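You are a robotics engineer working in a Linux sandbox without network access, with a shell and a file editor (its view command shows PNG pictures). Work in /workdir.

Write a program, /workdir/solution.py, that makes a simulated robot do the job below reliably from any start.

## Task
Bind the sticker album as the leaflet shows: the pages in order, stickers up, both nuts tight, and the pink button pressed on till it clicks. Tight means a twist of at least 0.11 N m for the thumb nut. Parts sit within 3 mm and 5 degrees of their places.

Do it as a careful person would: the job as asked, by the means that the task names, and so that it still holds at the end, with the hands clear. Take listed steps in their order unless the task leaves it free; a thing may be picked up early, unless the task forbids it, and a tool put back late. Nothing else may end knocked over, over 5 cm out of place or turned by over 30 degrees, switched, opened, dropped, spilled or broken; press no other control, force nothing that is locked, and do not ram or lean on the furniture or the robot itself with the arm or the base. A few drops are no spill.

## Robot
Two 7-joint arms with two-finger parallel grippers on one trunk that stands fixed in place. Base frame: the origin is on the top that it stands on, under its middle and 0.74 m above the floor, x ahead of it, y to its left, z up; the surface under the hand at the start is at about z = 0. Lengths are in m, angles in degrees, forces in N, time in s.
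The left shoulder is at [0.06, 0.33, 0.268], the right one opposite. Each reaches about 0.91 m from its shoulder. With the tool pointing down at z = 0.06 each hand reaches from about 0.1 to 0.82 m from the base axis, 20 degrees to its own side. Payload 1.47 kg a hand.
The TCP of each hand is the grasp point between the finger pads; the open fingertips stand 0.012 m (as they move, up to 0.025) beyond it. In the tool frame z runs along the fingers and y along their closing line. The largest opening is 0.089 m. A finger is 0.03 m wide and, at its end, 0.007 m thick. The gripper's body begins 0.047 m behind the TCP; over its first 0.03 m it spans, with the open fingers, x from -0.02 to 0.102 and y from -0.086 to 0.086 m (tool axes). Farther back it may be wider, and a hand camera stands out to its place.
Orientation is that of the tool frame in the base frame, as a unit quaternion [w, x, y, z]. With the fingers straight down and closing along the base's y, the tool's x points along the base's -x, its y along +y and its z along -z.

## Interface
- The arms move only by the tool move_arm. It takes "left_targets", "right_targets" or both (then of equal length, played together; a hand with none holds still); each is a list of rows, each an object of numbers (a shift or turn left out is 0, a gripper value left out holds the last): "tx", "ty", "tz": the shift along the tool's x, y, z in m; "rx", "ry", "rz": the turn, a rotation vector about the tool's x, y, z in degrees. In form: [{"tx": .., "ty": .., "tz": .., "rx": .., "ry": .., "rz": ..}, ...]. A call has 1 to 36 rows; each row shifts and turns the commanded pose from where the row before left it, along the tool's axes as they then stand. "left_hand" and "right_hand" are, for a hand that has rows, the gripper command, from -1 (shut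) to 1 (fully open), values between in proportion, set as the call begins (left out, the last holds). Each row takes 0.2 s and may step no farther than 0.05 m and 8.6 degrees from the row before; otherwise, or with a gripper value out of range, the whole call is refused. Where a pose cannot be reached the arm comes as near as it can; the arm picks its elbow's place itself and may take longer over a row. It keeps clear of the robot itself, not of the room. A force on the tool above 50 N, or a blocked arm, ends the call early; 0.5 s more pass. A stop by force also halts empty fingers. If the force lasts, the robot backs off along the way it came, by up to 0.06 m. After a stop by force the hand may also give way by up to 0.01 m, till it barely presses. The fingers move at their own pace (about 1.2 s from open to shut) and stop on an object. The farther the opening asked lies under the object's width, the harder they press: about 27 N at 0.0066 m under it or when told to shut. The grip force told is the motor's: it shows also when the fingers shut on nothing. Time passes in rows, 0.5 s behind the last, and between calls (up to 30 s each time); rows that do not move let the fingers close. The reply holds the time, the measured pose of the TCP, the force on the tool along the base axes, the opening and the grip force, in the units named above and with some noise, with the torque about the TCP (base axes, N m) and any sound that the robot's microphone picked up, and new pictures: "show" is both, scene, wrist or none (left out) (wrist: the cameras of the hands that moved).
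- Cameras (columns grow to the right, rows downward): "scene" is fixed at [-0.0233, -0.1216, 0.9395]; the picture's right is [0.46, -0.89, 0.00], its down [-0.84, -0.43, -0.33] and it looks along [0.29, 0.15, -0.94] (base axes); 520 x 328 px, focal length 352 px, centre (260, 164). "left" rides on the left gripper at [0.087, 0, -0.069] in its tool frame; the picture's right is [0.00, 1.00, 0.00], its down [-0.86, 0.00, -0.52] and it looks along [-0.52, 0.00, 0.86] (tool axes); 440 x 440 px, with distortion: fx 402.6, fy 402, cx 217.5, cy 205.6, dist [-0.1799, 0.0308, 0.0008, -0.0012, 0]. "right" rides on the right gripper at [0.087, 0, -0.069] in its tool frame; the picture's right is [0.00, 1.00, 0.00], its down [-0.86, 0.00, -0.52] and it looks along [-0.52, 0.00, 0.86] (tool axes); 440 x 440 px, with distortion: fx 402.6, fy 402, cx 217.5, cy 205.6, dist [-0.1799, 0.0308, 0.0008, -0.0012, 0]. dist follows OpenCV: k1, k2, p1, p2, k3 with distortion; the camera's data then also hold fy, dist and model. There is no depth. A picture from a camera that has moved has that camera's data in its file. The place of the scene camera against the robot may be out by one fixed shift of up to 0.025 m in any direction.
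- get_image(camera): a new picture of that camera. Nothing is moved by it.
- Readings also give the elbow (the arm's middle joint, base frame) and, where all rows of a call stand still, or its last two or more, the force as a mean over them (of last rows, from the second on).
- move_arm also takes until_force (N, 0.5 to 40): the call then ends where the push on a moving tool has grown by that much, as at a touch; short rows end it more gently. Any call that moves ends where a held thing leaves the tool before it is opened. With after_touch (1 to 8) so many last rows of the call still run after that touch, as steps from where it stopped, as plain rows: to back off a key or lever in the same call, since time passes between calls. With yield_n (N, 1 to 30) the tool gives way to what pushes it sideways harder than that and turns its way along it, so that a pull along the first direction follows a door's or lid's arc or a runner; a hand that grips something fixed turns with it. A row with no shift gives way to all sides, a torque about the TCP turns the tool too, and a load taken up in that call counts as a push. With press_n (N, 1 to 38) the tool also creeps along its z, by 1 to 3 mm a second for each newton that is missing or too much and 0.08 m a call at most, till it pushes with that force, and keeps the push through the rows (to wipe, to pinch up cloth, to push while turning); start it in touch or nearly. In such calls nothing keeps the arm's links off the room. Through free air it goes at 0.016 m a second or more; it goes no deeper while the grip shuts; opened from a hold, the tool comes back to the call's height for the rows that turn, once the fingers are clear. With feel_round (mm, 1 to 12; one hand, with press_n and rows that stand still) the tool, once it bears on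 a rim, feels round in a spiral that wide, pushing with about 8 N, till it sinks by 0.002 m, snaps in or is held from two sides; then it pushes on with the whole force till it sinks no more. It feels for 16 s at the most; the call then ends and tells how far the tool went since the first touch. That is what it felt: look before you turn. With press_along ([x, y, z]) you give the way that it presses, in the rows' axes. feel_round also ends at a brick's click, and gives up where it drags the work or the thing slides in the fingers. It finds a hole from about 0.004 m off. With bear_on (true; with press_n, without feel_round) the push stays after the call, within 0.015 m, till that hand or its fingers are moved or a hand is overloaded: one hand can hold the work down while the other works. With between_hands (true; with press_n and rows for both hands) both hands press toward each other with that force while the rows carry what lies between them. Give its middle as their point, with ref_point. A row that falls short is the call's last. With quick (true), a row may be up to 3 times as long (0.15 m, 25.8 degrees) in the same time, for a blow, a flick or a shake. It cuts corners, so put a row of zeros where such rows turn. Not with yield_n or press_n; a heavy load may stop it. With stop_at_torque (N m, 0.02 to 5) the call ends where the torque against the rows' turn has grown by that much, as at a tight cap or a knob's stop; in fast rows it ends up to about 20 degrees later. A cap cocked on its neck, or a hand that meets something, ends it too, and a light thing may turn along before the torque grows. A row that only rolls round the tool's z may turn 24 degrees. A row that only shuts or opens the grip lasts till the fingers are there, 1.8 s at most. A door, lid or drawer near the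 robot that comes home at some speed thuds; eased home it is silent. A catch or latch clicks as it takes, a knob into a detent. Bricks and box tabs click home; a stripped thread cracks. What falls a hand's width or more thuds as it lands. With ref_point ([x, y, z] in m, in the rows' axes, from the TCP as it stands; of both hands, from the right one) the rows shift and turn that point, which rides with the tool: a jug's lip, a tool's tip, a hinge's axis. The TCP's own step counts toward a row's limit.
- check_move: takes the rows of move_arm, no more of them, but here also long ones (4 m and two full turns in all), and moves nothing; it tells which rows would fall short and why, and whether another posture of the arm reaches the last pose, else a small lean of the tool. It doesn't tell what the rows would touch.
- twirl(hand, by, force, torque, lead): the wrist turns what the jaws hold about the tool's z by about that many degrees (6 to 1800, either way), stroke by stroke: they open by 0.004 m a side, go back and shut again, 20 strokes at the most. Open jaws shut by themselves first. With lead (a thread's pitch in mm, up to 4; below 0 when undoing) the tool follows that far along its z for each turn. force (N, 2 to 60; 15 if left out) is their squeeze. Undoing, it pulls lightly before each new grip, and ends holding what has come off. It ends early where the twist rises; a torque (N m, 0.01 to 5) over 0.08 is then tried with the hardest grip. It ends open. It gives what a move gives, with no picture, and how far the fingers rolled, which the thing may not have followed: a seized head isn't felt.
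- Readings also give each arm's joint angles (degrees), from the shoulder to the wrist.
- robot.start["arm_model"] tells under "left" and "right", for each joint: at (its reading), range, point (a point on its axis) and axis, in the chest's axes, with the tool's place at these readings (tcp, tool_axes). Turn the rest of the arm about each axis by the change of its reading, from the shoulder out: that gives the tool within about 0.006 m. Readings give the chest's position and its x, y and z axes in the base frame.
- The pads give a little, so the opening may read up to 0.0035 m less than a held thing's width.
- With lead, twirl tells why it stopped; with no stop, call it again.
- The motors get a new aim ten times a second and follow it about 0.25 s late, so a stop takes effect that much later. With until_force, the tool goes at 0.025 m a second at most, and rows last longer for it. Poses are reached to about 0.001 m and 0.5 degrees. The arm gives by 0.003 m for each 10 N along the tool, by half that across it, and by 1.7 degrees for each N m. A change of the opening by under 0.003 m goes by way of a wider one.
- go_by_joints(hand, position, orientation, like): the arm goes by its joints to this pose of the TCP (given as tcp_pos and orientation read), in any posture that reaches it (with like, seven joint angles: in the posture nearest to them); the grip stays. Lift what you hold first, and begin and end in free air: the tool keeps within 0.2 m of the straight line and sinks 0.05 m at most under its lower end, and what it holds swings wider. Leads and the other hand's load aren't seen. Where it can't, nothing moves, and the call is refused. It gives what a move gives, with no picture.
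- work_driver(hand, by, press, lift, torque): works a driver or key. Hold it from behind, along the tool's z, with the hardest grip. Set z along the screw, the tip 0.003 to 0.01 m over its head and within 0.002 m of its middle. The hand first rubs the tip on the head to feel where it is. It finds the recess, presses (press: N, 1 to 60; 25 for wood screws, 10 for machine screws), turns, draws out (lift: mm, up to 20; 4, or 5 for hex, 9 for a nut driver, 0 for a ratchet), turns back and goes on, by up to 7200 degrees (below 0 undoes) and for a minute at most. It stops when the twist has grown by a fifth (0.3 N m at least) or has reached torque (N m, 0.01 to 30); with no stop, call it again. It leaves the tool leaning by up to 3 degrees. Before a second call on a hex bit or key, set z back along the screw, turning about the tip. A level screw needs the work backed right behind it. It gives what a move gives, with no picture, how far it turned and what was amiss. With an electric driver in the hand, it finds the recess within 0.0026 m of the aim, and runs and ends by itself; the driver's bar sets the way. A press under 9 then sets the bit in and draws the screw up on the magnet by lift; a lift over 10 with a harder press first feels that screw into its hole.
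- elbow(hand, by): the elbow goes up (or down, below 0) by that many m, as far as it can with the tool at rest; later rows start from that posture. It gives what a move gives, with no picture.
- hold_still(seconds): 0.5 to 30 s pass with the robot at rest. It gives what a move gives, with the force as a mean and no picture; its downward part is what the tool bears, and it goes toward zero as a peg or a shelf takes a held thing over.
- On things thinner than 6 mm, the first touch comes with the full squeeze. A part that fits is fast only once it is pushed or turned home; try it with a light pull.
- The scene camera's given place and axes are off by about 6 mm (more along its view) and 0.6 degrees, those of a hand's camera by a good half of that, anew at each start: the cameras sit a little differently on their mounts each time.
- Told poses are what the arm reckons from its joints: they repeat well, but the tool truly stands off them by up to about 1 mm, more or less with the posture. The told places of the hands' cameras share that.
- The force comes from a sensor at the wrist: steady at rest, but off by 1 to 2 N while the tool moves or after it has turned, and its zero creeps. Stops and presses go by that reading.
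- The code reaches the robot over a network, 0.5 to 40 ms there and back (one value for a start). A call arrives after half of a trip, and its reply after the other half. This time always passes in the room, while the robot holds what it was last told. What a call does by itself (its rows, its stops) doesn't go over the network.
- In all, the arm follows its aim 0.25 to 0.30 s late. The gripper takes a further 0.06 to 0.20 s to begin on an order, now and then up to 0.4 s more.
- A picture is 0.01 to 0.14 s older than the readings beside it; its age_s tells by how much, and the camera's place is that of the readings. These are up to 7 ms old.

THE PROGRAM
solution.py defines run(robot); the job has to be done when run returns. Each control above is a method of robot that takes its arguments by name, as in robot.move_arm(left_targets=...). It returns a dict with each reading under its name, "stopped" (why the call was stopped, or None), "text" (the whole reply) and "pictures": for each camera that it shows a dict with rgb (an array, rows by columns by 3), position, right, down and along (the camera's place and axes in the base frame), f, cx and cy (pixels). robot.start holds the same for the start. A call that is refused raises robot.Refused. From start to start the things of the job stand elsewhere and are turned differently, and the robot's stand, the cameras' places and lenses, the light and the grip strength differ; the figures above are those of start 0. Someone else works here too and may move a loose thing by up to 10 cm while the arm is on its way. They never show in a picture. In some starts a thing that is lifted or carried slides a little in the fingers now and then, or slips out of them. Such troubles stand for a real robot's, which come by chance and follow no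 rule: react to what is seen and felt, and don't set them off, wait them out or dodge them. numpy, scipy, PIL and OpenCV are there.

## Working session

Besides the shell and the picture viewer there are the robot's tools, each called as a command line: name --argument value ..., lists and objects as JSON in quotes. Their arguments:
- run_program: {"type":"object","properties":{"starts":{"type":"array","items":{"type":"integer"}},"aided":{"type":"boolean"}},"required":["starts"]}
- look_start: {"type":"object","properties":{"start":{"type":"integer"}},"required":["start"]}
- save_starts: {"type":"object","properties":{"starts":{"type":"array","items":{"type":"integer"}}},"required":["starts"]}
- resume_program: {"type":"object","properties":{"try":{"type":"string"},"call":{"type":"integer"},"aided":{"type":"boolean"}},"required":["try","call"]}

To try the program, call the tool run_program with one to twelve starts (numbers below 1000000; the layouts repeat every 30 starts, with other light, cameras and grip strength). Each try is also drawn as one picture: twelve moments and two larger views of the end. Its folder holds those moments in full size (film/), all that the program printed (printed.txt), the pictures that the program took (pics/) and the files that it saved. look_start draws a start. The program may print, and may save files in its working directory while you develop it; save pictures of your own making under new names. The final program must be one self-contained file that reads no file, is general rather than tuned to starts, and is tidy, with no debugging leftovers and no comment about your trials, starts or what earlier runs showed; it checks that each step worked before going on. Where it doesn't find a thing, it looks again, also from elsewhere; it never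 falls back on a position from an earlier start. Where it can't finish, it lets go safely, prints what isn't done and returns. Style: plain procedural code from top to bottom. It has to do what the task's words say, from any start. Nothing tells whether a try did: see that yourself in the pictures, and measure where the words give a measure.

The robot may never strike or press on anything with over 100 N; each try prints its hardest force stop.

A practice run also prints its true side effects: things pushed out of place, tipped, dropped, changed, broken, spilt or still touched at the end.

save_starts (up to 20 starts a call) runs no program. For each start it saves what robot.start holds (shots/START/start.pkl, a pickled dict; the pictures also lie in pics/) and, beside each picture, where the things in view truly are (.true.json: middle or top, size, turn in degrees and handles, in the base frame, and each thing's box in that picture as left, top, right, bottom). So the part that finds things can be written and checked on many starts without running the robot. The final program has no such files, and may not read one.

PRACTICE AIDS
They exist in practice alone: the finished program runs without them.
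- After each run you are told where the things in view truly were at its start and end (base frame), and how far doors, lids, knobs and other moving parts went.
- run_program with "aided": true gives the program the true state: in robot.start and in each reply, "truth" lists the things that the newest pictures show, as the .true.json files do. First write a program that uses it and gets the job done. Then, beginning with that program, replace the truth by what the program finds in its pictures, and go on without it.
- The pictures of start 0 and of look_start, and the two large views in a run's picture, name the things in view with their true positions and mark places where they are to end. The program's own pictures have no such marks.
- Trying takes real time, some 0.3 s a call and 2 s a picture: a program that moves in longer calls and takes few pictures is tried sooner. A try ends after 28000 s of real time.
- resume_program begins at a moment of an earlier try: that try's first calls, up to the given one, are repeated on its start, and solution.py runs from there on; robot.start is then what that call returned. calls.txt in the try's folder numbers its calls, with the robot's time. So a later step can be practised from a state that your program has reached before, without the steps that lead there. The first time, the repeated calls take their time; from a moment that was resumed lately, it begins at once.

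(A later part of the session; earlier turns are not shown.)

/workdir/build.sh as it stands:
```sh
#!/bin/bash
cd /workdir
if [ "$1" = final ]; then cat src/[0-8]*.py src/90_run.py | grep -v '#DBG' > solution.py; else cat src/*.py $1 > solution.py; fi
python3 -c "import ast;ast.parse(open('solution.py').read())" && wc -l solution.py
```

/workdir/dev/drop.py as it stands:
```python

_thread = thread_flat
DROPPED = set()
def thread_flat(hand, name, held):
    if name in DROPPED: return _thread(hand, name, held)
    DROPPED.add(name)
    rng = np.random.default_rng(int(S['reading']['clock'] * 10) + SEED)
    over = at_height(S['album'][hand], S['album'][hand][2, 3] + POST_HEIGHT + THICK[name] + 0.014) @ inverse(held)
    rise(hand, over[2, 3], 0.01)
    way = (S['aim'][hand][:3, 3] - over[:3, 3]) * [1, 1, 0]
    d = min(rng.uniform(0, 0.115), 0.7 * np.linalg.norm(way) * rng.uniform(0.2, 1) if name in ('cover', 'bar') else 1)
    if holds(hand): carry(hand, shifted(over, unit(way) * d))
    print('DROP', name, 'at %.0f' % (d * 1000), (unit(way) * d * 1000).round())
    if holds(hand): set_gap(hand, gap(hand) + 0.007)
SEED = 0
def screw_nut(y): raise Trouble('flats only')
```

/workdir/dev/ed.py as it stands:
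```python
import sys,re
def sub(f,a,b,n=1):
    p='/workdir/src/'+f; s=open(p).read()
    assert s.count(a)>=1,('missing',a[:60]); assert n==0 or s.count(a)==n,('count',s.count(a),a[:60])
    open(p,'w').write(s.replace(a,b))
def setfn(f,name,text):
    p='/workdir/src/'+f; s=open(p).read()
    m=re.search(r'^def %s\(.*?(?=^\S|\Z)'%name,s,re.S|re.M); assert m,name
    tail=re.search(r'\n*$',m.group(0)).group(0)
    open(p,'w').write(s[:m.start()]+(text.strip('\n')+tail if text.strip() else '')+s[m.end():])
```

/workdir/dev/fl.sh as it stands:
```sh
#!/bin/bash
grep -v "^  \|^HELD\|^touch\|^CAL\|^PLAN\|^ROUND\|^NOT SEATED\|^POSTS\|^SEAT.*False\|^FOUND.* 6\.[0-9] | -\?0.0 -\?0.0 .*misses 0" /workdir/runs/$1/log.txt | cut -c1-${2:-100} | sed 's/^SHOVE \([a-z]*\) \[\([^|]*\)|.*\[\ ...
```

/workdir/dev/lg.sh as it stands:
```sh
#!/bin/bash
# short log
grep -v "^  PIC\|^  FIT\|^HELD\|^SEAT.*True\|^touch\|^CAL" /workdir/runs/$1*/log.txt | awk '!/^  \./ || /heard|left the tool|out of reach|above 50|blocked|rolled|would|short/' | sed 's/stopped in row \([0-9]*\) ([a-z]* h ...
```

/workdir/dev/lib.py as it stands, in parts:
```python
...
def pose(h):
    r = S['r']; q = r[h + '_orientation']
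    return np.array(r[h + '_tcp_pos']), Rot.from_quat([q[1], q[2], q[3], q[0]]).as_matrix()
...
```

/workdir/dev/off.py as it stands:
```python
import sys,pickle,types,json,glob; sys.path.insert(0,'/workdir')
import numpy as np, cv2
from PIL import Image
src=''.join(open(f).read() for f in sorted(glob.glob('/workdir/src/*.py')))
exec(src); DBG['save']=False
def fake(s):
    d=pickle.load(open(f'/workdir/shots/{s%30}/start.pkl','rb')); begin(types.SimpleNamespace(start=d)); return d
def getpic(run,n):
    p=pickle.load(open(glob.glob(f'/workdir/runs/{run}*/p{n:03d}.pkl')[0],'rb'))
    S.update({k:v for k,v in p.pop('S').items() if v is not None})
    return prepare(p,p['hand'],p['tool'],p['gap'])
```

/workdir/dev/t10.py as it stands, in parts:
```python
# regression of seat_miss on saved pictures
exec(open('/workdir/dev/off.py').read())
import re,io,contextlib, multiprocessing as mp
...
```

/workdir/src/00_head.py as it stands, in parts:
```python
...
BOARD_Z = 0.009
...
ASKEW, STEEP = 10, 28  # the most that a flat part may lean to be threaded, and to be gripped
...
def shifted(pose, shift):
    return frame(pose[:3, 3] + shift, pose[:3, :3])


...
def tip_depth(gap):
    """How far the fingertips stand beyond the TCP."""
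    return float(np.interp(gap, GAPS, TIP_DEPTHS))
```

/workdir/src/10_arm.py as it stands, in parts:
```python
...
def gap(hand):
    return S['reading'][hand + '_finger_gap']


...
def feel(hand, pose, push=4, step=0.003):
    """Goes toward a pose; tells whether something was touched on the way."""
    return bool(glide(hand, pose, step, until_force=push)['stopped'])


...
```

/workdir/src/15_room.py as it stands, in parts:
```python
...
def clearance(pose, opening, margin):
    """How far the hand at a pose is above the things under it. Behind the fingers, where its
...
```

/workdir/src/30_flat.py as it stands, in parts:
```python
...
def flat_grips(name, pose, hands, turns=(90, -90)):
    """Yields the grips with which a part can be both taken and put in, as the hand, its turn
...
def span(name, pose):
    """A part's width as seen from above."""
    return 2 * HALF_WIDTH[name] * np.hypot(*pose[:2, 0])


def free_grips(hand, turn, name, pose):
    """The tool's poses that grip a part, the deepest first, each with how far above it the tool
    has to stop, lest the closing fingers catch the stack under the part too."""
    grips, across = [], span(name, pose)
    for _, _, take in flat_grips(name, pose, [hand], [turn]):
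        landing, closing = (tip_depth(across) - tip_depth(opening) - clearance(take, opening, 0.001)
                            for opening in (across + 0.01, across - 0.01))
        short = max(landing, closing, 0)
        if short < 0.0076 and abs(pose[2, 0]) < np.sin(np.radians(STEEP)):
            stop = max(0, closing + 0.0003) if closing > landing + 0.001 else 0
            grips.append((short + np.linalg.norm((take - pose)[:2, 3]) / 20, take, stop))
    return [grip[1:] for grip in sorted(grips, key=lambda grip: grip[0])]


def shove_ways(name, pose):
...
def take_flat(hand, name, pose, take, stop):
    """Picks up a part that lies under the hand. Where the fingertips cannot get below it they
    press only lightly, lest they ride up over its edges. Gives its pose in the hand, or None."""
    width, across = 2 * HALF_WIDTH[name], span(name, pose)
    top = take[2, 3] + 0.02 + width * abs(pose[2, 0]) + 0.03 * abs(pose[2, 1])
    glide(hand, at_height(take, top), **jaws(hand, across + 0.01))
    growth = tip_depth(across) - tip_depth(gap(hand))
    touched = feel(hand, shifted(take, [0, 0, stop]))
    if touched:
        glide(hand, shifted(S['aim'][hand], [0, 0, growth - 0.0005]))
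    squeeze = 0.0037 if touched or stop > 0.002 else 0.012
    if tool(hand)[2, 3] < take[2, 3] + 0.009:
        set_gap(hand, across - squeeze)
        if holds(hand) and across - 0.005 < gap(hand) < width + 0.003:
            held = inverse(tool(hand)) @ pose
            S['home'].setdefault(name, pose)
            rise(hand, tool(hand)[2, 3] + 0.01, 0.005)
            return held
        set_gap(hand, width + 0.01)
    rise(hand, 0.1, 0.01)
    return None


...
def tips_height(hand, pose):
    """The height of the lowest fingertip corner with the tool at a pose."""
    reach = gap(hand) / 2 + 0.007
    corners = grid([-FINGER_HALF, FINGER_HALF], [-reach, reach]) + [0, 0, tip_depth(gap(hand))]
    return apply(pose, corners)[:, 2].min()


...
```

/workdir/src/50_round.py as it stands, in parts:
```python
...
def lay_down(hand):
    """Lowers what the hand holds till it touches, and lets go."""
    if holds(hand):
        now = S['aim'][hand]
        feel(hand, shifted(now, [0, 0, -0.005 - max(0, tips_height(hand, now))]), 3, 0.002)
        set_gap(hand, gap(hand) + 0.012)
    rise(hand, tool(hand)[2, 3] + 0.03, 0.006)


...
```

```bash
cd /workdir; cat > /tmp/e.py <<'EOF'
import sys; sys.path.insert(0,'/workdir/dev')
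from ed import *
setfn('30_flat.py','free_grips','''
def free_grips(hand, turn, name, pose):
    """The tool's poses that grip a part, the deepest first, each with how far above it the tool
    has to stop, lest the closing fingers catch what the part lies on."""
    grips, across = [], span(name, pose)
    for _, _, take in flat_grips(name, pose, [hand], [turn]):
        short = max(tip_depth(across) - tip_depth(opening) - clearance(take, opening, 0.001)
                    for opening in (across + 0.01, across - 0.01))
        over_board = take[2, 3] + short - tip_depth(across) < BOARD_Z + 0.001
        if short < 0.0076 and abs(pose[2, 0]) < np.sin(np.radians(STEEP)):
            cost = max(short, 0) + np.linalg.norm((take - pose)[:2, 3]) / 20
            grips.append((cost, take, 0 if over_board else max(0, short + 0.0003)))
    return [grip[1:] for grip in sorted(grips, key=lambda grip: grip[0])]
''')
sub('30_flat.py', "across - 0.005 < gap(hand) < width + 0.003", "abs(gap(hand) - across + 0.001) < 0.004")
EOF
python3 /tmp/e.py; ./build.sh dev/drop.py; dev/fl.sh 029_start3 130 | tail -60
```

```text
1658 solution.py
STATE cal at call 33
DROP red at 18 [  0. -18.   0.]
FOUND red [-1.8 -19.6 20.7 | 1.3 -41.3 -3.5] grips [] misses 0
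SHOVE left 309.7 76.4 38.5 > 308.3 6.4 38.5 
FOUND red [-12.0 -38.1 2.6 | 0.1 -0.4 -15.4] grips [(-56, 0), (-17, 0), (-36, 0)] misses 0
FOUND red [-12.0 -38.2 2.7 | 0.1 0.1 -15.4] grips [(-56, 0), (-17, 0), (-36, 0)] misses 1
SEAT red [-0.4 1.6 0.7 | 0.0 -0.0 0.2] 0.73 True True
DROP orange at 81 [34. 73.  0.]
FOUND orange [41.4 67.9 2.7 | -1.4 8.8 8.4] grips [(56, 0)] misses 0
SEAT orange [0.4 0.4 -0.4 | 0.1 0.1 -0.1] 0.98 True True
DROP yellow at 27 [-11. -25.   0.]
SEAT yellow [-0.2 0.2 -0.1 | 0.1 -0.7 -0.5] 0.97 True True
DROP green at 17 [-7. 16.  0.]
FOUND green [-13.0 16.8 9.6 | -0.0 0.1 1.0] grips [(-36, 0), (56, 0)] misses 0
SEAT green [0.0 -0.3 -0.3 | 0.2 -0.4 -0.2] 0.96 True True
DROP blue at 103 [ 43. -93.   0.]
FOUND blue [46.9 -90.4 5.5 | 1.2 16.2 -4.1] grips [(0, 0), (-56, 0)] misses 0
FOUND blue [46.9 -90.5 5.7 | 1.2 16.3 -4.1] grips [(0, 0), (-56, 0)] misses 1
FOUND blue [48.8 -90.8 5.5 | 0.8 15.7 -2.8] grips [(0, 0), (-56, 0)] misses 2
SHOVE left 389.5 3.8 34.4 > 386.1 -66.2 34.4 
FOUND blue [48.3 -120.2 -1.6 | 0.1 -0.4 -4.9] grips [(0, 0), (17, 0), (-56, 0)] misses 0
FOUND blue [48.6 -120.0 -1.5 | 0.2 0.2 -4.9] grips [(0, 0), (17, 0), (-56, 0)] misses 1
FOUND blue [48.4 -119.8 -1.5 | 0.2 -0.0 -4.9] grips [(0, 0), (17, 0), (-56, 0)] misses 2
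SEAT blue [0.5 0.4 -0.3 | 0.0 -0.3 -0.2] 0.99 True True
DROP purple at 24 [ 0. 24.  0.]
FOUND purple [-2.1 25.0 26.6 | -1.9 -25.5 0.7] grips [(56, 0), (-17, 0), (36, 0)] misses 0
PUT BACK purple [-0.3 -56.1 -1.4 | -1.9 -25.5 1.3]
SEAT purple [0.3 -0.2 -0.8 | 0.2 0.0 0.2] 0.97 True True
FOUND cover [109.9 -0.2 7.0 | -0.0 -0.0 -0.1] grips [(0, 0), (-17, 0), (17, 0)] misses 0
DROP cover at 42 [42.  0.  0.]
FOUND cover [43.1 0.8 12.4 | 0.2 34.2 -0.2] grips [] misses 0
SHOVE right 377.4 -73.1 34.4 > 377.5 -3.1 34.4 
FOUND cover [50.4 59.3 7.9 | -0.0 21.5 0.1] grips [(36, 0), (56, 0)] misses 0
PUT BACK cover [0.5 -35.4 -11.2 | -0.2 21.3 0.4]
FOUND cover [108.7 -0.1 7.0 | -0.0 -0.0 -1.2] grips [(0, 0), (56, 0), (-56, 0)] misses 0
SEAT cover [0.4 0.2 -0.4 | -0.3 -0.3 -0.7] 0.89 True True
FOUND bar [-114.8 0.6 10.1 | -0.0 0.0 0.0] grips [(0, 0), (-17, 0), (17, 0)] misses 0
DROP bar at 30 [-30.   0.   0.]
FOUND bar [-50.9 -0.8 4.5 | -1.9 -0.0 0.8] grips [] misses 0
SHOVE right 266.5 -75.0 34.4 > 265.4 -5.0 34.4 
FOUND bar [-51.0 -0.9 4.7 | -2.0 -2.2 0.8] grips [] misses 1
SHOVE right 260.1 -75.2 34.4 > 259.4 -30.2 34.4 
FOUND bar [-51.0 -1.0 4.4 | -1.8 -2.4 0.8] grips [] misses 2
SHOVE left 260.1 94.6 34.4 > 260.9 49.6 34.4 
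FOUND bar [-51.0 -0.8 4.4 | -2.0 -0.1 0.7] grips [] misses 3
SHOVE right 260.1 -75.1 34.4 > 259.0 -5.1 34.4 
FOUND bar [-51.0 -0.9 5.0 | -2.3 -0.0 0.7] grips [] misses 4
SHOVE left 269.1 94.8 38.5 > 270.2 24.8 38.5 
FOUND bar [-50.3 -9.6 4.7 | -1.8 -0.8 0.8] grips [] misses 5
SHOVE left 260.7 86.0 34.4 > 261.9 16.0 34.4 
FOUND bar [-48.7 -61.6 3.5 | 1.2 0.2 0.9] grips [(-36, 0), (-56, 0), (-17, 0)] misses 0
SEAT bar [0.4 2.3 3.0 | 2.2 0.5 -0.1] 0.88 True True
HOME -0.3 False
SEAT bar [0.3 2.7 2.7 | 1.5 0.1 0.0] 0.84 True True
STATE  at call 623
Not done: first nut, second nut, button (flats only)
```

```bash
cd /workdir; dev/fl.sh 029_start155 130 | grep -v "^SEAT" | tail -60
```

```text
STATE cal at call 33
DROP red at 83 [  1. -83.   0.]
FOUND red [-6.7 -77.3 1.8 | 2.8 -0.0 8.4] grips [(-16, 0), (-35, 0), (1, 0)] misses 0
DROP orange at 72 [30. 65.  0.]
FOUND orange [37.9 60.0 15.0 | -2.1 43.0 3.7] grips [] misses 0
SHOVE left 426.5 87.8 38.9 > 422.1 157.7 38.9 
FOUND orange [47.8 112.5 2.4 | -0.8 6.0 -0.4] grips [(0, 0), (-17, 0), (56, 0)] misses 0
DROP yellow at 98 [-39. -90.   0.]
FOUND yellow [-40.4 -91.7 4.0 | 1.8 -10.8 1.3] grips [(-17, 0), (-36, 0), (-56, 0)] misses 0
PUT BACK yellow [-1.1 17.1 -14.8 | 2.0 -10.8 1.4]
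DROP green at 79 [-31.  73.   0.]
FOUND green [-31.4 74.5 8.1 | -2.8 -14.6 1.6] grips [(17, 0), (36, 0), (56, 0)] misses 0
PUT BACK green [0.3 -16.4 -11.0 | -2.8 -14.6 1.7]
DROP blue at 57 [ 24. -52.   0.]
FOUND blue [37.1 -48.4 16.0 | 5.0 45.5 -6.9] grips [] misses 0
SHOVE left 429.2 147.6 38.9 > 421.0 78.1 38.9 
FOUND blue [42.4 -100.7 6.1 | 1.9 17.2 -6.5] grips [(0, 0), (-56, 0)] misses 0
FOUND blue [45.4 -99.9 5.6 | 1.8 15.7 -6.6] grips [(0, 0), (-56, 0)] misses 1
FOUND blue [47.8 -100.2 0.8 | 1.6 0.2 -5.6] grips [(0, 0), (-56, 0)] misses 2
SHOVE left 443.7 94.8 34.4 > 436.9 25.1 34.4 
SHOVE left 454.0 93.8 34.4 > 447.3 24.1 34.4 
SHOVE left 428.1 96.3 38.9 > 421.4 26.6 38.9 
FOUND blue [48.1 -102.0 0.8 | 1.4 0.3 -5.1] grips [(0, 0), (-56, 0)] misses 3
SHOVE left 453.6 92.2 34.4 > 449.7 47.4 34.4 
SHOVE left 427.7 94.5 38.9 > 423.8 49.7 38.9 
FOUND blue [48.2 -103.5 0.8 | 1.6 0.2 -4.8] grips [(0, 0), (-56, 0), (17, 0)] misses 4
SHOVE left 453.3 90.9 34.4 > 449.6 46.0 34.4 
SHOVE left 427.4 93.0 38.9 > 423.7 48.2 38.9 
FOUND blue [48.3 -104.8 0.9 | 1.4 0.3 -4.5] grips [(0, 0), (-56, 0)] misses 5
DROP purple at 80 [ 0. 80.  0.]
FOUND purple [2.4 80.1 11.1 | -11.8 -0.1 -2.0] grips [(-3, 0), (14, 0), (33, 0)] misses 0
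PUT BACK purple [-0.1 -0.3 -13.6 | -11.8 0.0 -1.9]
FOUND cover [107.4 0.1 7.1 | -0.0 -0.0 0.3] grips [(0, 0), (-17, 0), (17, 0)] misses 0
DROP cover at 26 [26.  0.  0.]
FOUND cover [30.1 0.8 14.4 | 0.7 63.7 2.7] grips [] misses 0
SHOVE left 395.1 27.4 71.6 > 395.2 97.4 71.6 
FOUND cover [38.5 30.3 15.7 | 5.0 43.4 -7.0] grips [] misses 0
SHOVE left 418.8 55.5 38.9 > 427.3 125.0 38.9 
FOUND cover [50.6 81.2 8.0 | 0.1 21.7 -0.6] grips [(17, 0), (36, 0), (56, 0)] misses 0
PUT BACK cover [-0.7 -16.9 -11.4 | -0.0 21.7 -0.4]
FOUND cover [108.8 -0.2 7.1 | -0.0 -0.0 -0.2] grips [(0, 0), (56, 0), (-56, 0)] misses 0
FOUND bar [-114.5 0.3 10.2 | -0.0 0.0 0.1] grips [(0, 0), (-17, 0), (17, 0)] misses 0
DROP bar at 46 [-46.   0.   0.]
FOUND bar [-45.2 -1.4 5.7 | -2.6 -0.0 -1.7] grips [] misses 0
SHOVE left 320.2 195.5 34.4 > 318.3 125.5 34.4 
FOUND bar [-45.9 -17.0 5.5 | -2.4 -2.8 -1.4] grips [] misses 0
SHOVE left 319.4 179.8 34.4 > 317.6 109.9 34.4 
FOUND bar [-46.7 -68.0 5.3 | -2.1 -0.5 -1.2] grips [(-18, 0), (-37, 0), (-57, 0)] misses 0
STATE  at call 643
Not done: first nut, second nut, button (flats only)
```

```bash
cd /workdir; cat > /tmp/e.py <<'EOF'
import sys; sys.path.insert(0,'/workdir/dev')
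from ed import *
sub('40_small.py', """        feel(hand, shifted(now, [0, 0, -0.005 - max(0, tips_height(hand, now))]), 3, 0.002)
""", """        with suppress(Trouble):
            feel(hand, shifted(now, [0, 0, -0.005 - max(0, tips_height(hand, now))]), 3, 0.002)
""")
EOF
python3 /tmp/e.py; ./build.sh; cat dev/t3.py | head -30
```

```text
1642 solution.py
exec(open('/workdir/dev/off.py').read())
import time
for s in map(int,sys.argv[1:]) if sys.argv[1:] else range(30):
    fake(s); T={}
    for c in ['scene','left','right']:
        for x in json.load(open(f'shots/{s}/pics/000_{c}.true.json'))['things']: T[(x['name'],tuple(x['centre']))]=x
    t=list(T.values()); b=np.array([x for x in t if 'board' in x['name']][0]['centre'])
    S['middle']=np.r_[b[:2],0.0127]; S['album']=dict.fromkeys(SIDE,frame(S['middle']))
    S['home']={i:frame(S['middle']+[x,y,0]) for i,(x,y) in enumerate([(x,y) for x in (-.097,.003,.103) for y in (-.225,.225)]+[(.11,0),(-.115,0)])}
    R=[x for x in t if 'nut' in x['name'] or 'button' in x['name']]
    for x in R:
        name='nut' if 'nut' in x['name'] else 'button'; p=np.array(x['centre']); 
        if not x['tilt']: p[2]=floor_at(p)+HEIGHT[name]/2
        S['others']=[np.array(y['centre']) for y in R if y is not x]
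        h={6:0,9:0,14:135,20:180,23:16,25:4,27:0}.get(s,0)
        part=round_frame(p,rot_z(h)@[np.sin(np.radians(x['tilt'])),0,np.cos(np.radians(x['tilt']))])
        S['leaflet']=max(0.18,p[0]-b[0]+0.008); t0=time.time()
        nv={hd:len(list(close_views(hd,p))) for hd in hands_for(p)}
        pin=[POST_X,POST_Y,POST_HEIGHT] if name=='nut' else [STUD_X,STUD_Y,0.023]
        import io,contextlib; o=io.StringIO()
        with contextlib.redirect_stdout(o): r=next(round_plans(hands_for(p)[0],name,part,pin,0.001),None)
        if r is None or r[3] is not None or max(nv.values())<3: print(s,(p*1000).round(),x['tilt'],list(nv.values()),o.getvalue().strip(),'%.1fs'%(time.time()-t0))
Traceback (most recent call last):
  File "/tmp/e.py", line 3, in <module>
    sub('40_small.py', """        feel(hand, shifted(now, [0, 0, -0.005 - max(0, tips_height(hand, now))]), 3, 0.002)
    ~~~^^^^^^^^^^^^^^^^^^^^^^^^^^^^^^^^^^^^^^^^^^^^^^^^^^^^^^^^^^^^^^^^^^^^^^^^^^^^^^^^^^^^^^^^^^^^^^^^^^^^^^^^^^^^^^
    """, """        with suppress(Trouble):
    ^^^^^^^^^^^^^^^^^^^^^^^^^^^^^^^^^^^^^^^
                feel(hand, shifted(now, [0, 0, -0.005 - max(0, tips_height(hand, now))]), 3, 0.002)
                ^^^^^^^^^^^^^^^^^^^^^^^^^^^^^^^^^^^^^^^^^^^^^^^^^^^^^^^^^^^^^^^^^^^^^^^^^^^^^^^^^^^
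    """)
    ^^^^
  File "/workdir/dev/ed.py", line 4, in sub
    assert s.count(a)>=1,('missing',a[:60]); assert n==0 or s.count(a)==n,('count',s.count(a),a[:60])
           ^^^^^^^^^^^^^
AssertionError: ('missing', '        feel(hand, shifted(now, [0, 0, -0.005 - max(0, tips_')
```

run_program --starts '[211,212,213,214,216,217,220,221,222,223,237,239]' --aided true

```text
start 211: the program ran to its end; ended at 845 s after 384 calls; force stops 0; side effects: none; picture: runs/030_start211/film.png
truly, at the start (base frame, m): sticker page middle [0.372, -0.214, 0.018], turned -90.0 degrees; sticker page middle [0.472, 0.236, 0.018], turned -90.0 degrees; sticker page middle [0.272, -0.214, 0.018], turned -90.0 degrees; sticker page middle [0.272, 0.236, 0.018], turned -90.0 degrees; sticker page middle [0.472, -0.214, 0.018], turned -90.0 degrees; sticker page middle [0.372, 0.236, 0.018], turned -90.0 degrees; album cover middle [0.482, 0.011, 0.021], turned -90.0 degrees; spine bar middle [0.257, 0.011, 0.02], turned -90.0 degrees; thumb nut middle [0.411, 0.113, 0.016], turned 62.0 degrees; thumb nut middle [0.528, 0.364, 0.007], turned 34.0 degrees; album back middle [0.372, 0.011, 0.027], turned -90.0 degrees; cream project board middle [0.372, 0.011, 0.009], turned -90.0 degrees; sticker album leaflet middle [0.656, 0.021, 0.133], turned -92.0 degrees; ball of twine middle [0.712, -0.5, 0.035], turned 90.0 degrees
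truly, at the end (base frame, m): sticker page middle [0.369, 0.011, 0.014], turned -89.0 degrees; sticker page middle [0.368, 0.011, 0.017], turned -89.0 degrees; sticker page middle [0.368, 0.011, 0.019], turned -89.0 degrees; sticker page middle [0.368, 0.011, 0.022], turned -89.0 degrees; sticker page middle [0.369, 0.011, 0.024], turned -89.0 degrees; sticker page middle [0.368, 0.011, 0.027], turned -89.0 degrees; album cover middle [0.372, 0.011, 0.031], turned -89.0 degrees; spine bar middle [0.389, 0.011, 0.034], turned -90.0 degrees; thumb nut middle [0.388, 0.051, 0.043], turned -21.0 degrees; thumb nut middle [0.389, -0.029, 0.043], turned -169.0 degrees; press button middle [0.361, -0.031, 0.037], turned 172.0 degrees; succulent middle [0.712, 0.511, 0.053], turned 90.0 degrees; ball of twine middle [0.712, -0.5, 0.035], turned 90.0 degrees
Done: the album is bound.

start 212: the program ran to its end; ended at 832 s after 374 calls; force stops 0; side effects: none; picture: runs/030_start212/film.png
truly, at the start (base frame, m): sticker page middle [0.372, -0.314, 0.018], turned -90.0 degrees; sticker page middle [0.471, 0.136, 0.018], turned -90.0 degrees; sticker page middle [0.272, -0.314, 0.018], turned -90.0 degrees; sticker page middle [0.271, 0.136, 0.018], turned -90.0 degrees; sticker page middle [0.472, -0.314, 0.018], turned -90.0 degrees; sticker page middle [0.371, 0.136, 0.018], turned -90.0 degrees; album cover middle [0.482, -0.089, 0.021], turned -90.0 degrees; spine bar middle [0.257, -0.089, 0.02], turned -90.0 degrees; thumb nut middle [0.196, 0.232, 0.007], turned 83.0 degrees; thumb nut middle [0.518, -0.222, 0.016], turned -69.0 degrees; album back middle [0.372, -0.089, 0.027], turned -90.0 degrees; cream project board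 middle [0.372, -0.089, 0.009], turned -90.0 degrees; sticker album leaflet middle [0.657, -0.144, 0.133], turned -92.0 degrees
truly, at the end (base frame, m): sticker page middle [0.368, -0.089, 0.014], turned -89.0 degrees; sticker page middle [0.368, -0.089, 0.017], turned -89.0 degrees; sticker page middle [0.368, -0.089, 0.019], turned -89.0 degrees; sticker page middle [0.368, -0.089, 0.022], turned -89.0 degrees; sticker page middle [0.368, -0.089, 0.024], turned -89.0 degrees; sticker page middle [0.368, -0.089, 0.027], turned -89.0 degrees; album cover middle [0.372, -0.089, 0.031], turned -89.0 degrees; spine bar middle [0.389, -0.088, 0.034], turned -89.0 degrees; thumb nut middle [0.388, -0.049, 0.043], turned 108.0 degrees; thumb nut middle [0.389, -0.129, 0.043], turned -96.0 degrees; press button middle [0.361, -0.131, 0.037], turned 142.0 degrees
Done: the album is bound.

start 213: the program ran to its end; ended at 804 s after 357 calls; force stops 0; side effects: none; picture: runs/030_start213/film.png
truly, at the start (base frame, m): sticker page middle [0.322, -0.214, 0.018], turned -90.0 degrees; sticker page middle [0.421, 0.236, 0.018], turned -90.0 degrees; sticker page middle [0.222, -0.214, 0.018], turned -90.0 degrees; sticker page middle [0.221, 0.236, 0.018], turned -90.0 degrees; sticker page middle [0.422, -0.214, 0.018], turned -90.0 degrees; sticker page middle [0.321, 0.236, 0.018], turned -90.0 degrees; album cover middle [0.432, 0.011, 0.021], turned -90.0 degrees; spine bar middle [0.207, 0.011, 0.02], turned -90.0 degrees; thumb nut middle [0.457, -0.082, 0.016], turned 20.0 degrees; thumb nut middle [0.327, -0.099, 0.016], turned -87.0 degrees; album back middle [0.322, 0.011, 0.027], turned -90.0 degrees; cream project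 board middle [0.322, 0.011, 0.009], turned -90.0 degrees; sticker album leaflet middle [0.619, 0.029, 0.133], turned -92.0 degrees; ball of twine middle [0.662, -0.499, 0.035], turned 90.0 degrees
truly, at the end (base frame, m): album cover middle [0.322, 0.011, 0.031], turned -89.0 degrees; spine bar middle [0.338, 0.011, 0.034], turned -89.0 degrees; press button middle [0.31, -0.031, 0.037], turned 8.0 degrees; succulent middle [0.662, 0.511, 0.053], turned 90.0 degrees; ball of twine middle [0.662, -0.499, 0.035], turned 90.0 degrees
Done: the album is bound.

start 214: the program ran to its end; ended at 823 s after 373 calls; force stops 0; side effects: none; picture: runs/030_start214/film.png
truly, at the start (base frame, m): sticker page middle [0.372, -0.164, 0.018], turned -90.0 degrees; sticker page middle [0.471, 0.286, 0.018], turned -90.0 degrees; sticker page middle [0.272, -0.164, 0.018], turned -90.0 degrees; sticker page middle [0.271, 0.286, 0.018], turned -90.0 degrees; sticker page middle [0.472, -0.164, 0.018], turned -90.0 degrees; sticker page middle [0.371, 0.286, 0.018], turned -90.0 degrees; album cover middle [0.482, 0.061, 0.021], turned -90.0 degrees; spine bar middle [0.257, 0.061, 0.02], turned -90.0 degrees; thumb nut middle [0.327, -0.035, 0.016], turned -92.0 degrees; thumb nut middle [0.224, 0.091, 0.016], turned 73.0 degrees; press button middle [0.367, -0.063, 0.015], turned 144.0 degrees; album back middle [0.372, 0.061, 0.027], turned -90.0 degrees; cream project board middle [0.372, 0.061, 0.009], turned -90.0 degrees; sticker album leaflet middle [0.65, -0.004, 0.133], turned -90.0 degrees
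truly, at the end (base frame, m): sticker page middle [0.368, 0.061, 0.014], turned -90.0 degrees; sticker page middle [0.368, 0.06, 0.017], turned -89.0 degrees; sticker page middle [0.369, 0.062, 0.019], turned -90.0 degrees; sticker page middle [0.369, 0.061, 0.022], turned -90.0 degrees; sticker page middle [0.369, 0.061, 0.024], turned -90.0 degrees; sticker page middle [0.369, 0.061, 0.027], turned -89.0 degrees; album cover middle [0.372, 0.061, 0.031], turned -89.0 degrees; spine bar middle [0.389, 0.061, 0.034], turned -89.0 degrees; thumb nut middle [0.39, 0.021, 0.043], turned -67.0 degrees; thumb nut middle [0.389, 0.101, 0.043], turned -27.0 degrees; press button middle [0.36, 0.019, 0.037], turned 102.0 degrees; ball of twine middle [0.712, -0.449, 0.035], turned 90.0 degrees
Done: the album is bound.

start 216: the program ran to its end; ended at 927 s after 427 calls; force stops 0; side effects: none; picture: runs/030_start216/film.png
truly, at the start (base frame, m): sticker page middle [0.322, -0.164, 0.018], turned -90.0 degrees; sticker page middle [0.421, 0.286, 0.018], turned -90.0 degrees; sticker page middle [0.222, -0.164, 0.018], turned -90.0 degrees; sticker page middle [0.221, 0.286, 0.018], turned -90.0 degrees; sticker page middle [0.422, -0.164, 0.018], turned -90.0 degrees; sticker page middle [0.321, 0.286, 0.018], turned -90.0 degrees; album cover middle [0.432, 0.061, 0.021], turned -90.0 degrees; spine bar middle [0.207, 0.061, 0.02], turned -90.0 degrees; thumb nut middle [0.148, 0.227, 0.007], turned -140.0 degrees; thumb nut middle [0.407, -0.039, 0.016], turned 12.0 degrees; press button middle [0.49, -0.036, 0.01], turned -16.0 degrees; album back middle [0.322, 0.061, 0.027], turned -90.0 degrees; cream project board middle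 [0.322, 0.061, 0.009], turned -90.0 degrees; sticker album leaflet middle [0.622, 0.051, 0.133], turned -92.0 degrees
truly, at the end (base frame, m): sticker page middle [0.319, 0.061, 0.014], turned -90.0 degrees; sticker page middle [0.319, 0.061, 0.017], turned -89.0 degrees; sticker page middle [0.319, 0.061, 0.019], turned -89.0 degrees; sticker page middle [0.319, 0.06, 0.022], turned -90.0 degrees; sticker page middle [0.32, 0.06, 0.024], turned -90.0 degrees; sticker page middle [0.32, 0.06, 0.027], turned -90.0 degrees; album cover middle [0.322, 0.061, 0.031], turned -89.0 degrees; spine bar middle [0.339, 0.062, 0.034], turned -89.0 degrees; thumb nut middle [0.339, 0.101, 0.043], turned -156.0 degrees; thumb nut middle [0.34, 0.021, 0.043], turned 31.0 degrees; press button middle [0.311, 0.019, 0.037], turned -34.0 degrees; ball of twine middle [0.662, -0.449, 0.035], turned 90.0 degrees; succulent middle [0.662, 0.561, 0.053], turned 90.0 degrees
Done: the album is bound.

start 217: the program ran to its end; ended at 852 s after 389 calls; force stops 0; side effects: none; picture: runs/030_start217/film.png
truly, at the start (base frame, m): sticker page middle [0.372, -0.114, 0.018], turned -90.0 degrees; sticker page middle [0.471, 0.336, 0.018], turned -90.0 degrees; sticker page middle [0.272, -0.114, 0.018], turned -90.0 degrees; sticker page middle [0.271, 0.336, 0.018], turned -90.0 degrees; sticker page middle [0.472, -0.114, 0.018], turned -90.0 degrees; sticker page middle [0.371, 0.336, 0.018], turned -90.0 degrees; album cover middle [0.482, 0.111, 0.021], turned -90.0 degrees; spine bar middle [0.257, 0.111, 0.02], turned -90.0 degrees; thumb nut middle [0.522, 0.014, 0.016], turned 46.0 degrees; thumb nut middle [0.43, 0.448, 0.007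], turned 15.0 degrees; album back middle [0.372, 0.111, 0.027], turned -90.0 degrees; cream project board middle [0.372, 0.111, 0.009], turned -90.0 degrees; sticker album leaflet middle [0.666, 0.076, 0.133], turned -88.0 degrees; ball of twine middle [0.712, -0.399, 0.035], turned 90.0 degrees
truly, at the end (base frame, m): sticker page middle [0.369, 0.112, 0.014], turned -90.0 degrees; sticker page middle [0.369, 0.111, 0.017], turned -90.0 degrees; sticker page middle [0.368, 0.111, 0.019], turned -90.0 degrees; sticker page middle [0.368, 0.111, 0.022], turned -90.0 degrees; sticker page middle [0.368, 0.112, 0.024], turned -90.0 degrees; sticker page middle [0.369, 0.111, 0.027], turned -90.0 degrees; album cover middle [0.372, 0.111, 0.031], turned -90.0 degrees; spine bar middle [0.389, 0.112, 0.034], turned -90.0 degrees; thumb nut middle [0.39, 0.071, 0.043], turned 28.0 degrees; thumb nut middle [0.389, 0.151, 0.043], turned -115.0 degrees; press button middle [0.36, 0.069, 0.037], turned -131.0 degrees; ball of twine middle [0.712, -0.399, 0.035], turned 90.0 degrees
Done: the album is bound.

start 220: the program ran to its end; ended at 804 s after 362 calls; force stops 0; side effects: none; picture: runs/030_start220/film.png
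truly, at the start (base frame, m): sticker page middle [0.322, -0.214, 0.018], turned -90.0 degrees; sticker page middle [0.421, 0.236, 0.018], turned -90.0 degrees; sticker page middle [0.222, -0.214, 0.018], turned -90.0 degrees; sticker page middle [0.221, 0.236, 0.018], turned -90.0 degrees; sticker page middle [0.422, -0.214, 0.018], turned -90.0 degrees; sticker page middle [0.321, 0.236, 0.018], turned -90.0 degrees; album cover middle [0.432, 0.011, 0.021], turned -90.0 degrees; spine bar middle [0.207, 0.011, 0.02], turned -90.0 degrees; thumb nut middle [0.372, -0.076, 0.016], turned -65.0 degrees; thumb nut middle [0.144, -0.139, 0.007], turned 73.0 degrees; press button middle [0.362, 0.118, 0.015], turned -109.0 degrees; sticker album leaflet middle [0.614, 0.016, 0.133], turned -86.0 degrees; album back middle [0.322, 0.011, 0.027], turned -90.0 degrees; cream project board middle [0.322, 0.011, 0.009], turned -90.0 degrees; ball of twine middle [0.662, -0.499, 0.035], turned 90.0 degrees
truly, at the end (base frame, m): sticker page middle [0.319, 0.012, 0.014], turned -89.0 degrees; sticker page middle [0.318, 0.012, 0.017], turned -89.0 degrees; sticker page middle [0.318, 0.011, 0.019], turned -89.0 degrees; sticker page middle [0.319, 0.012, 0.022], turned -89.0 degrees; sticker page middle [0.318, 0.012, 0.024], turned -89.0 degrees; sticker page middle [0.319, 0.012, 0.027], turned -90.0 degrees; album cover middle [0.322, 0.012, 0.031], turned -90.0 degrees; spine bar middle [0.34, 0.012, 0.034], turned -90.0 degrees; thumb nut middle [0.339, 0.052, 0.043], turned -101.0 degrees; thumb nut middle [0.34, -0.028, 0.043], turned -37.0 degrees; press button middle [0.31, -0.03, 0.037], turned -76.0 degrees; ball of twine middle [0.662, -0.499, 0.035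], turned 90.0 degrees
Done: the album is bound.

start 221: the program ran to its end; ended at 912 s after 433 calls; force stops 0; side effects: none; picture: runs/030_start221/film.png
truly, at the start (base frame, m): sticker page middle [0.372, -0.164, 0.018], turned -90.0 degrees; sticker page middle [0.471, 0.286, 0.018], turned -90.0 degrees; sticker page middle [0.272, -0.164, 0.018], turned -90.0 degrees; sticker page middle [0.271, 0.286, 0.018], turned -90.0 degrees; sticker page middle [0.472, -0.164, 0.018], turned -90.0 degrees; sticker page middle [0.371, 0.286, 0.018], turned -90.0 degrees; album cover middle [0.482, 0.061, 0.021], turned -90.0 degrees; spine bar middle [0.257, 0.061, 0.02], turned -90.0 degrees; thumb nut middle [0.228, 0.159, 0.016], turned 166.0 degrees; thumb nut middle [0.37, -0.077, 0.016], turned 71.0 degrees; press button middle [0.301, -0.01, 0.015], turned -41.0 degrees; album back middle [0.372, 0.061, 0.027], turned -90.0 degrees; cream project board middle [0.372, 0.061, 0.009], turned -90.0 degrees; sticker album leaflet middle [0.662, 0.033, 0.133], turned -94.0 degrees
truly, at the end (base frame, m): sticker page middle [0.369, 0.061, 0.014], turned -90.0 degrees; sticker page middle [0.368, 0.061, 0.017], turned -90.0 degrees; sticker page middle [0.369, 0.061, 0.019], turned -90.0 degrees; sticker page middle [0.368, 0.061, 0.022], turned -90.0 degrees; sticker page middle [0.368, 0.061, 0.024], turned -90.0 degrees; sticker page middle [0.368, 0.061, 0.027], turned -90.0 degrees; album cover middle [0.372, 0.061, 0.031], turned -90.0 degrees; spine bar middle [0.389, 0.061, 0.034], turned -90.0 degrees; thumb nut middle [0.389, 0.021, 0.043], turned 102.0 degrees; thumb nut middle [0.389, 0.101, 0.043], turned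 85.0 degrees; press button middle [0.36, 0.019, 0.037], turned -103.0 degrees; ball of twine middle [0.712, -0.449, 0.035], turned 90.0 degrees
Done: the album is bound.

start 222: the program ran to its end; ended at 834 s after 388 calls; force stops 0; side effects: none; picture: runs/030_start222/film.png
truly, at the start (base frame, m): sticker page middle [0.372, -0.164, 0.018], turned -90.0 degrees; sticker page middle [0.472, 0.286, 0.018], turned -90.0 degrees; sticker page middle [0.272, -0.164, 0.018], turned -90.0 degrees; sticker page middle [0.272, 0.286, 0.018], turned -90.0 degrees; sticker page middle [0.472, -0.164, 0.018], turned -90.0 degrees; sticker page middle [0.372, 0.286, 0.018], turned -90.0 degrees; album cover middle [0.482, 0.061, 0.021], turned -90.0 degrees; spine bar middle [0.257, 0.061, 0.02], turned -90.0 degrees; thumb nut middle [0.503, 0.149, 0.016], turned 64.0 degrees; press button middle [0.498, 0.185, 0.015], turned 16.0 degrees; album back middle [0.372, 0.061, 0.027], turned -90.0 degrees; cream project board middle [0.372, 0.061, 0.009], turned -90.0 degrees; sticker album leaflet middle [0.665, 0.072, 0.133], turned -91.0 degrees
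truly, at the end (base frame, m): sticker page middle [0.368, 0.061, 0.014], turned -89.0 degrees; sticker page middle [0.368, 0.061, 0.017], turned -89.0 degrees; sticker page middle [0.368, 0.061, 0.019], turned -89.0 degrees; sticker page middle [0.369, 0.061, 0.022], turned -89.0 degrees; sticker page middle [0.368, 0.06, 0.024], turned -90.0 degrees; sticker page middle [0.368, 0.06, 0.027], turned -90.0 degrees; album cover middle [0.372, 0.06, 0.031], turned -90.0 degrees; spine bar middle [0.389, 0.061, 0.034], turned -89.0 degrees; thumb nut middle [0.389, 0.101, 0.043], turned 132.0 degrees; thumb nut middle [0.389, 0.021, 0.043], turned 49.0 degrees; press button middle [0.36, 0.018, 0.037], turned 16.0 degrees
Done: the album is bound.

start 223: the program ran to its end; ended at 1000 s after 494 calls; force stops 1, the hardest at 50 N; side effects: none; picture: runs/030_start223/film.png
truly, at the start (base frame, m): sticker page middle [0.321, -0.164, 0.018], turned -90.0 degrees; sticker page middle [0.421, 0.286, 0.018], turned -90.0 degrees; sticker page middle [0.221, 0.286, 0.018], turned -90.0 degrees; sticker page middle [0.421, -0.164, 0.018], turned -90.0 degrees; sticker page middle [0.321, 0.286, 0.018], turned -90.0 degrees; album cover middle [0.432, 0.061, 0.021], turned -90.0 degrees; spine bar middle [0.207, 0.061, 0.02], turned -90.0 degrees; thumb nut middle [0.352, -0.072, 0.016], turned 68.0 degrees; thumb nut middle [0.32, 0.194, 0.016], turned 36.0 degrees; press button middle [0.446, 0.193, 0.015], turned 130.0 degrees; sticker album leaflet middle [0.62, 0.082, 0.133], turned -89.0 degrees; album back middle [0.322, 0.061, 0.027], turned -90.0 degrees; cream project board middle [0.322, 0.061, 0.009], turned -90.0 degrees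; ball of twine middle [0.662, -0.45, 0.035], turned 90.0 degrees
truly, at the end (base frame, m): sticker page middle [0.444, 0.247, 0.021], turned -110.0 degrees; sticker page middle [0.444, 0.246, 0.024], turned -109.0 degrees; sticker page middle [0.445, 0.246, 0.026], turned -109.0 degrees; sticker page middle [0.446, 0.247, 0.028], turned -110.0 degrees; sticker page middle [0.447, 0.246, 0.031], turned -109.0 degrees; sticker page middle [0.446, 0.245, 0.033], turned -109.0 degrees; album cover middle [0.451, 0.244, 0.037], turned -109.0 degrees; spine bar middle [0.467, 0.239, 0.035], turned -109.0 degrees; thumb nut middle [0.483, 0.276, 0.044], turned 117.0 degrees; thumb nut middle [0.457, 0.2, 0.044], turned -62.0 degrees; press button middle [0.428, 0.207, 0.045], turned 104.0 degrees; succulent middle [0.662, 0.561, 0.053], turned 90.0 degrees; album back middle [0.45, 0.245, 0.033], turned -109.0 degrees; ball of twine middle [0.662, -0.45, 0.035], turned 90.0 degrees
Not done: button (a button could not be picked up)

start 237: the program ran to its end; ended at 912 s after 438 calls; force stops 0; side effects: none; picture: runs/030_start237/film.png
truly, at the start (base frame, m): sticker page middle [0.322, -0.264, 0.018], turned -90.0 degrees; sticker page middle [0.421, 0.186, 0.018], turned -90.0 degrees; sticker page middle [0.222, -0.264, 0.018], turned -90.0 degrees; sticker page middle [0.221, 0.186, 0.018], turned -90.0 degrees; sticker page middle [0.422, -0.264, 0.018], turned -90.0 degrees; sticker page middle [0.321, 0.186, 0.018], turned -90.0 degrees; album cover middle [0.432, -0.039, 0.021], turned -90.0 degrees; spine bar middle [0.207, -0.039, 0.02], turned -90.0 degrees; thumb nut middle [0.367, -0.133, 0.016], turned 41.0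 degrees; thumb nut middle [0.429, -0.173, 0.016], turned 21.0 degrees; press button middle [0.49, -0.308, 0.01], turned 167.0 degrees; album back middle [0.322, -0.039, 0.027], turned -90.0 degrees; sticker album leaflet middle [0.6, -0.023, 0.133], turned -89.0 degrees; cream project board middle [0.322, -0.039, 0.009], turned -90.0 degrees
truly, at the end (base frame, m): sticker page middle [0.319, -0.039, 0.014], turned -90.0 degrees; sticker page middle [0.319, -0.04, 0.017], turned -89.0 degrees; sticker page middle [0.319, -0.04, 0.019], turned -89.0 degrees; sticker page middle [0.319, -0.04, 0.022], turned -90.0 degrees; sticker page middle [0.319, -0.04, 0.024], turned -90.0 degrees; sticker page middle [0.319, -0.04, 0.027], turned -90.0 degrees; album cover middle [0.322, -0.039, 0.031], turned -90.0 degrees; spine bar middle [0.339, -0.039, 0.034], turned -90.0 degrees; thumb nut middle [0.34, -0.079, 0.043], turned 34.0 degrees; thumb nut middle [0.339, 0.001, 0.043], turned 57.0 degrees; press button middle [0.31, -0.081, 0.037], turned -172.0 degrees; ball of twine middle [0.662, -0.549, 0.035], turned 90.0 degrees; succulent middle [0.662, 0.461, 0.053], turned 90.0 degrees
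Done: the album is bound.

start 239: the program ran to its end; ended at 1012 s after 491 calls; force stops 0; side effects: none; picture: runs/030_start239/film.png
truly, at the start (base frame, m): sticker page middle [0.372, -0.214, 0.018], turned -90.0 degrees; sticker page middle [0.472, 0.236, 0.018], turned -90.0 degrees; sticker page middle [0.272, -0.214, 0.018], turned -90.0 degrees; sticker page middle [0.272, 0.236, 0.018], turned -90.0 degrees; sticker page middle [0.472, -0.214, 0.018], turned -90.0 degrees; sticker page middle [0.372, 0.236, 0.018], turned -90.0 degrees; album cover middle [0.482, 0.011, 0.021], turned -90.0 degrees; spine bar middle [0.257, 0.011, 0.02], turned -90.0 degrees; thumb nut middle [0.187, 0.133, 0.007], turned -105.0 degrees; thumb nut middle [0.232, -0.097, 0.016], turned 6.0 degrees; press button middle [0.435, -0.336, 0.006], turned 113.0 degrees; album back middle [0.372, 0.011, 0.027], turned -90.0 degrees; cream project board middle [0.372, 0.011, 0.009], turned -90.0 degrees; sticker album leaflet middle [0.669, 0.023, 0.133], turned -91.0 degrees
truly, at the end (base frame, m): sticker page middle [0.368, 0.012, 0.014], turned -90.0 degrees; sticker page middle [0.368, 0.011, 0.017], turned -90.0 degrees; sticker page middle [0.368, 0.011, 0.019], turned -89.0 degrees; sticker page middle [0.367, 0.011, 0.022], turned -89.0 degrees; sticker page middle [0.368, 0.012, 0.024], turned -90.0 degrees; sticker page middle [0.368, 0.011, 0.027], turned -90.0 degrees; album cover middle [0.371, 0.011, 0.031], turned -90.0 degrees; spine bar middle [0.389, 0.011, 0.034], turned -90.0 degrees; thumb nut middle [0.388, -0.028, 0.043], turned 75.0 degrees; thumb nut middle [0.388, 0.052, 0.043], turned 39.0 degrees; press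 button middle [0.36, -0.031, 0.037], turned 112.0 degrees; ball of twine middle [0.712, -0.5, 0.035], turned 90.0 degrees
Done: the album is bound.
```

```bash
cd /workdir; grep -n "def lay_down" src/*.py; dev/lg.sh 030_start223 200 | sed -n '/STATE nut+40/,$p' | head -70
```

```text
src/50_round.py:127:def lay_down(hand):
STATE nut+40 at call 341
ROUND button [46, 47, 48] [445.6 193.6  15.2] tilt 2 to -88 err 0.09 cost -4.2 next ((12.5), 60) [1.0, 1.0, 1.0]
PLAN button -4.67 left yaw -180 lean 0 put None held [ 0.   0.  19.8] left 0
REF button 0.3
  .371 819s l feel<tap [309.8 18.7 57.0] y-180 s0 e [-0.1 -0.7  3.1] F [-0.6, -0.6, 4.1] g17.7/27 el0.28 J4,7=144,54 J5,6=-4,32 heard: snap
TAP button [0. 0. 0.] None [-0.6 -0.6  4.1]
ROUND button [53, 55] [323.9 207.   42.8] tilt 48 to 49 err 0.12 cost 6.5 next ((11.8), 15) [1.0, 1.0]
PLAN button 0.83 left yaw -131 lean 25 put 0 held [ 0.  -0.  17.3] left 23
ROUND button [56, 57, 58] [325.5 205.6  44.3] tilt 19 to -10 err 0.16 cost 19.0 next ((23.7), 27) [1.0, 1.0, 1.0]
PLAN button 0.42 left yaw 170 lean 0 put 0 held [-0.   0.  17.3] left 19
Not done: button (a button could not be picked up)
```

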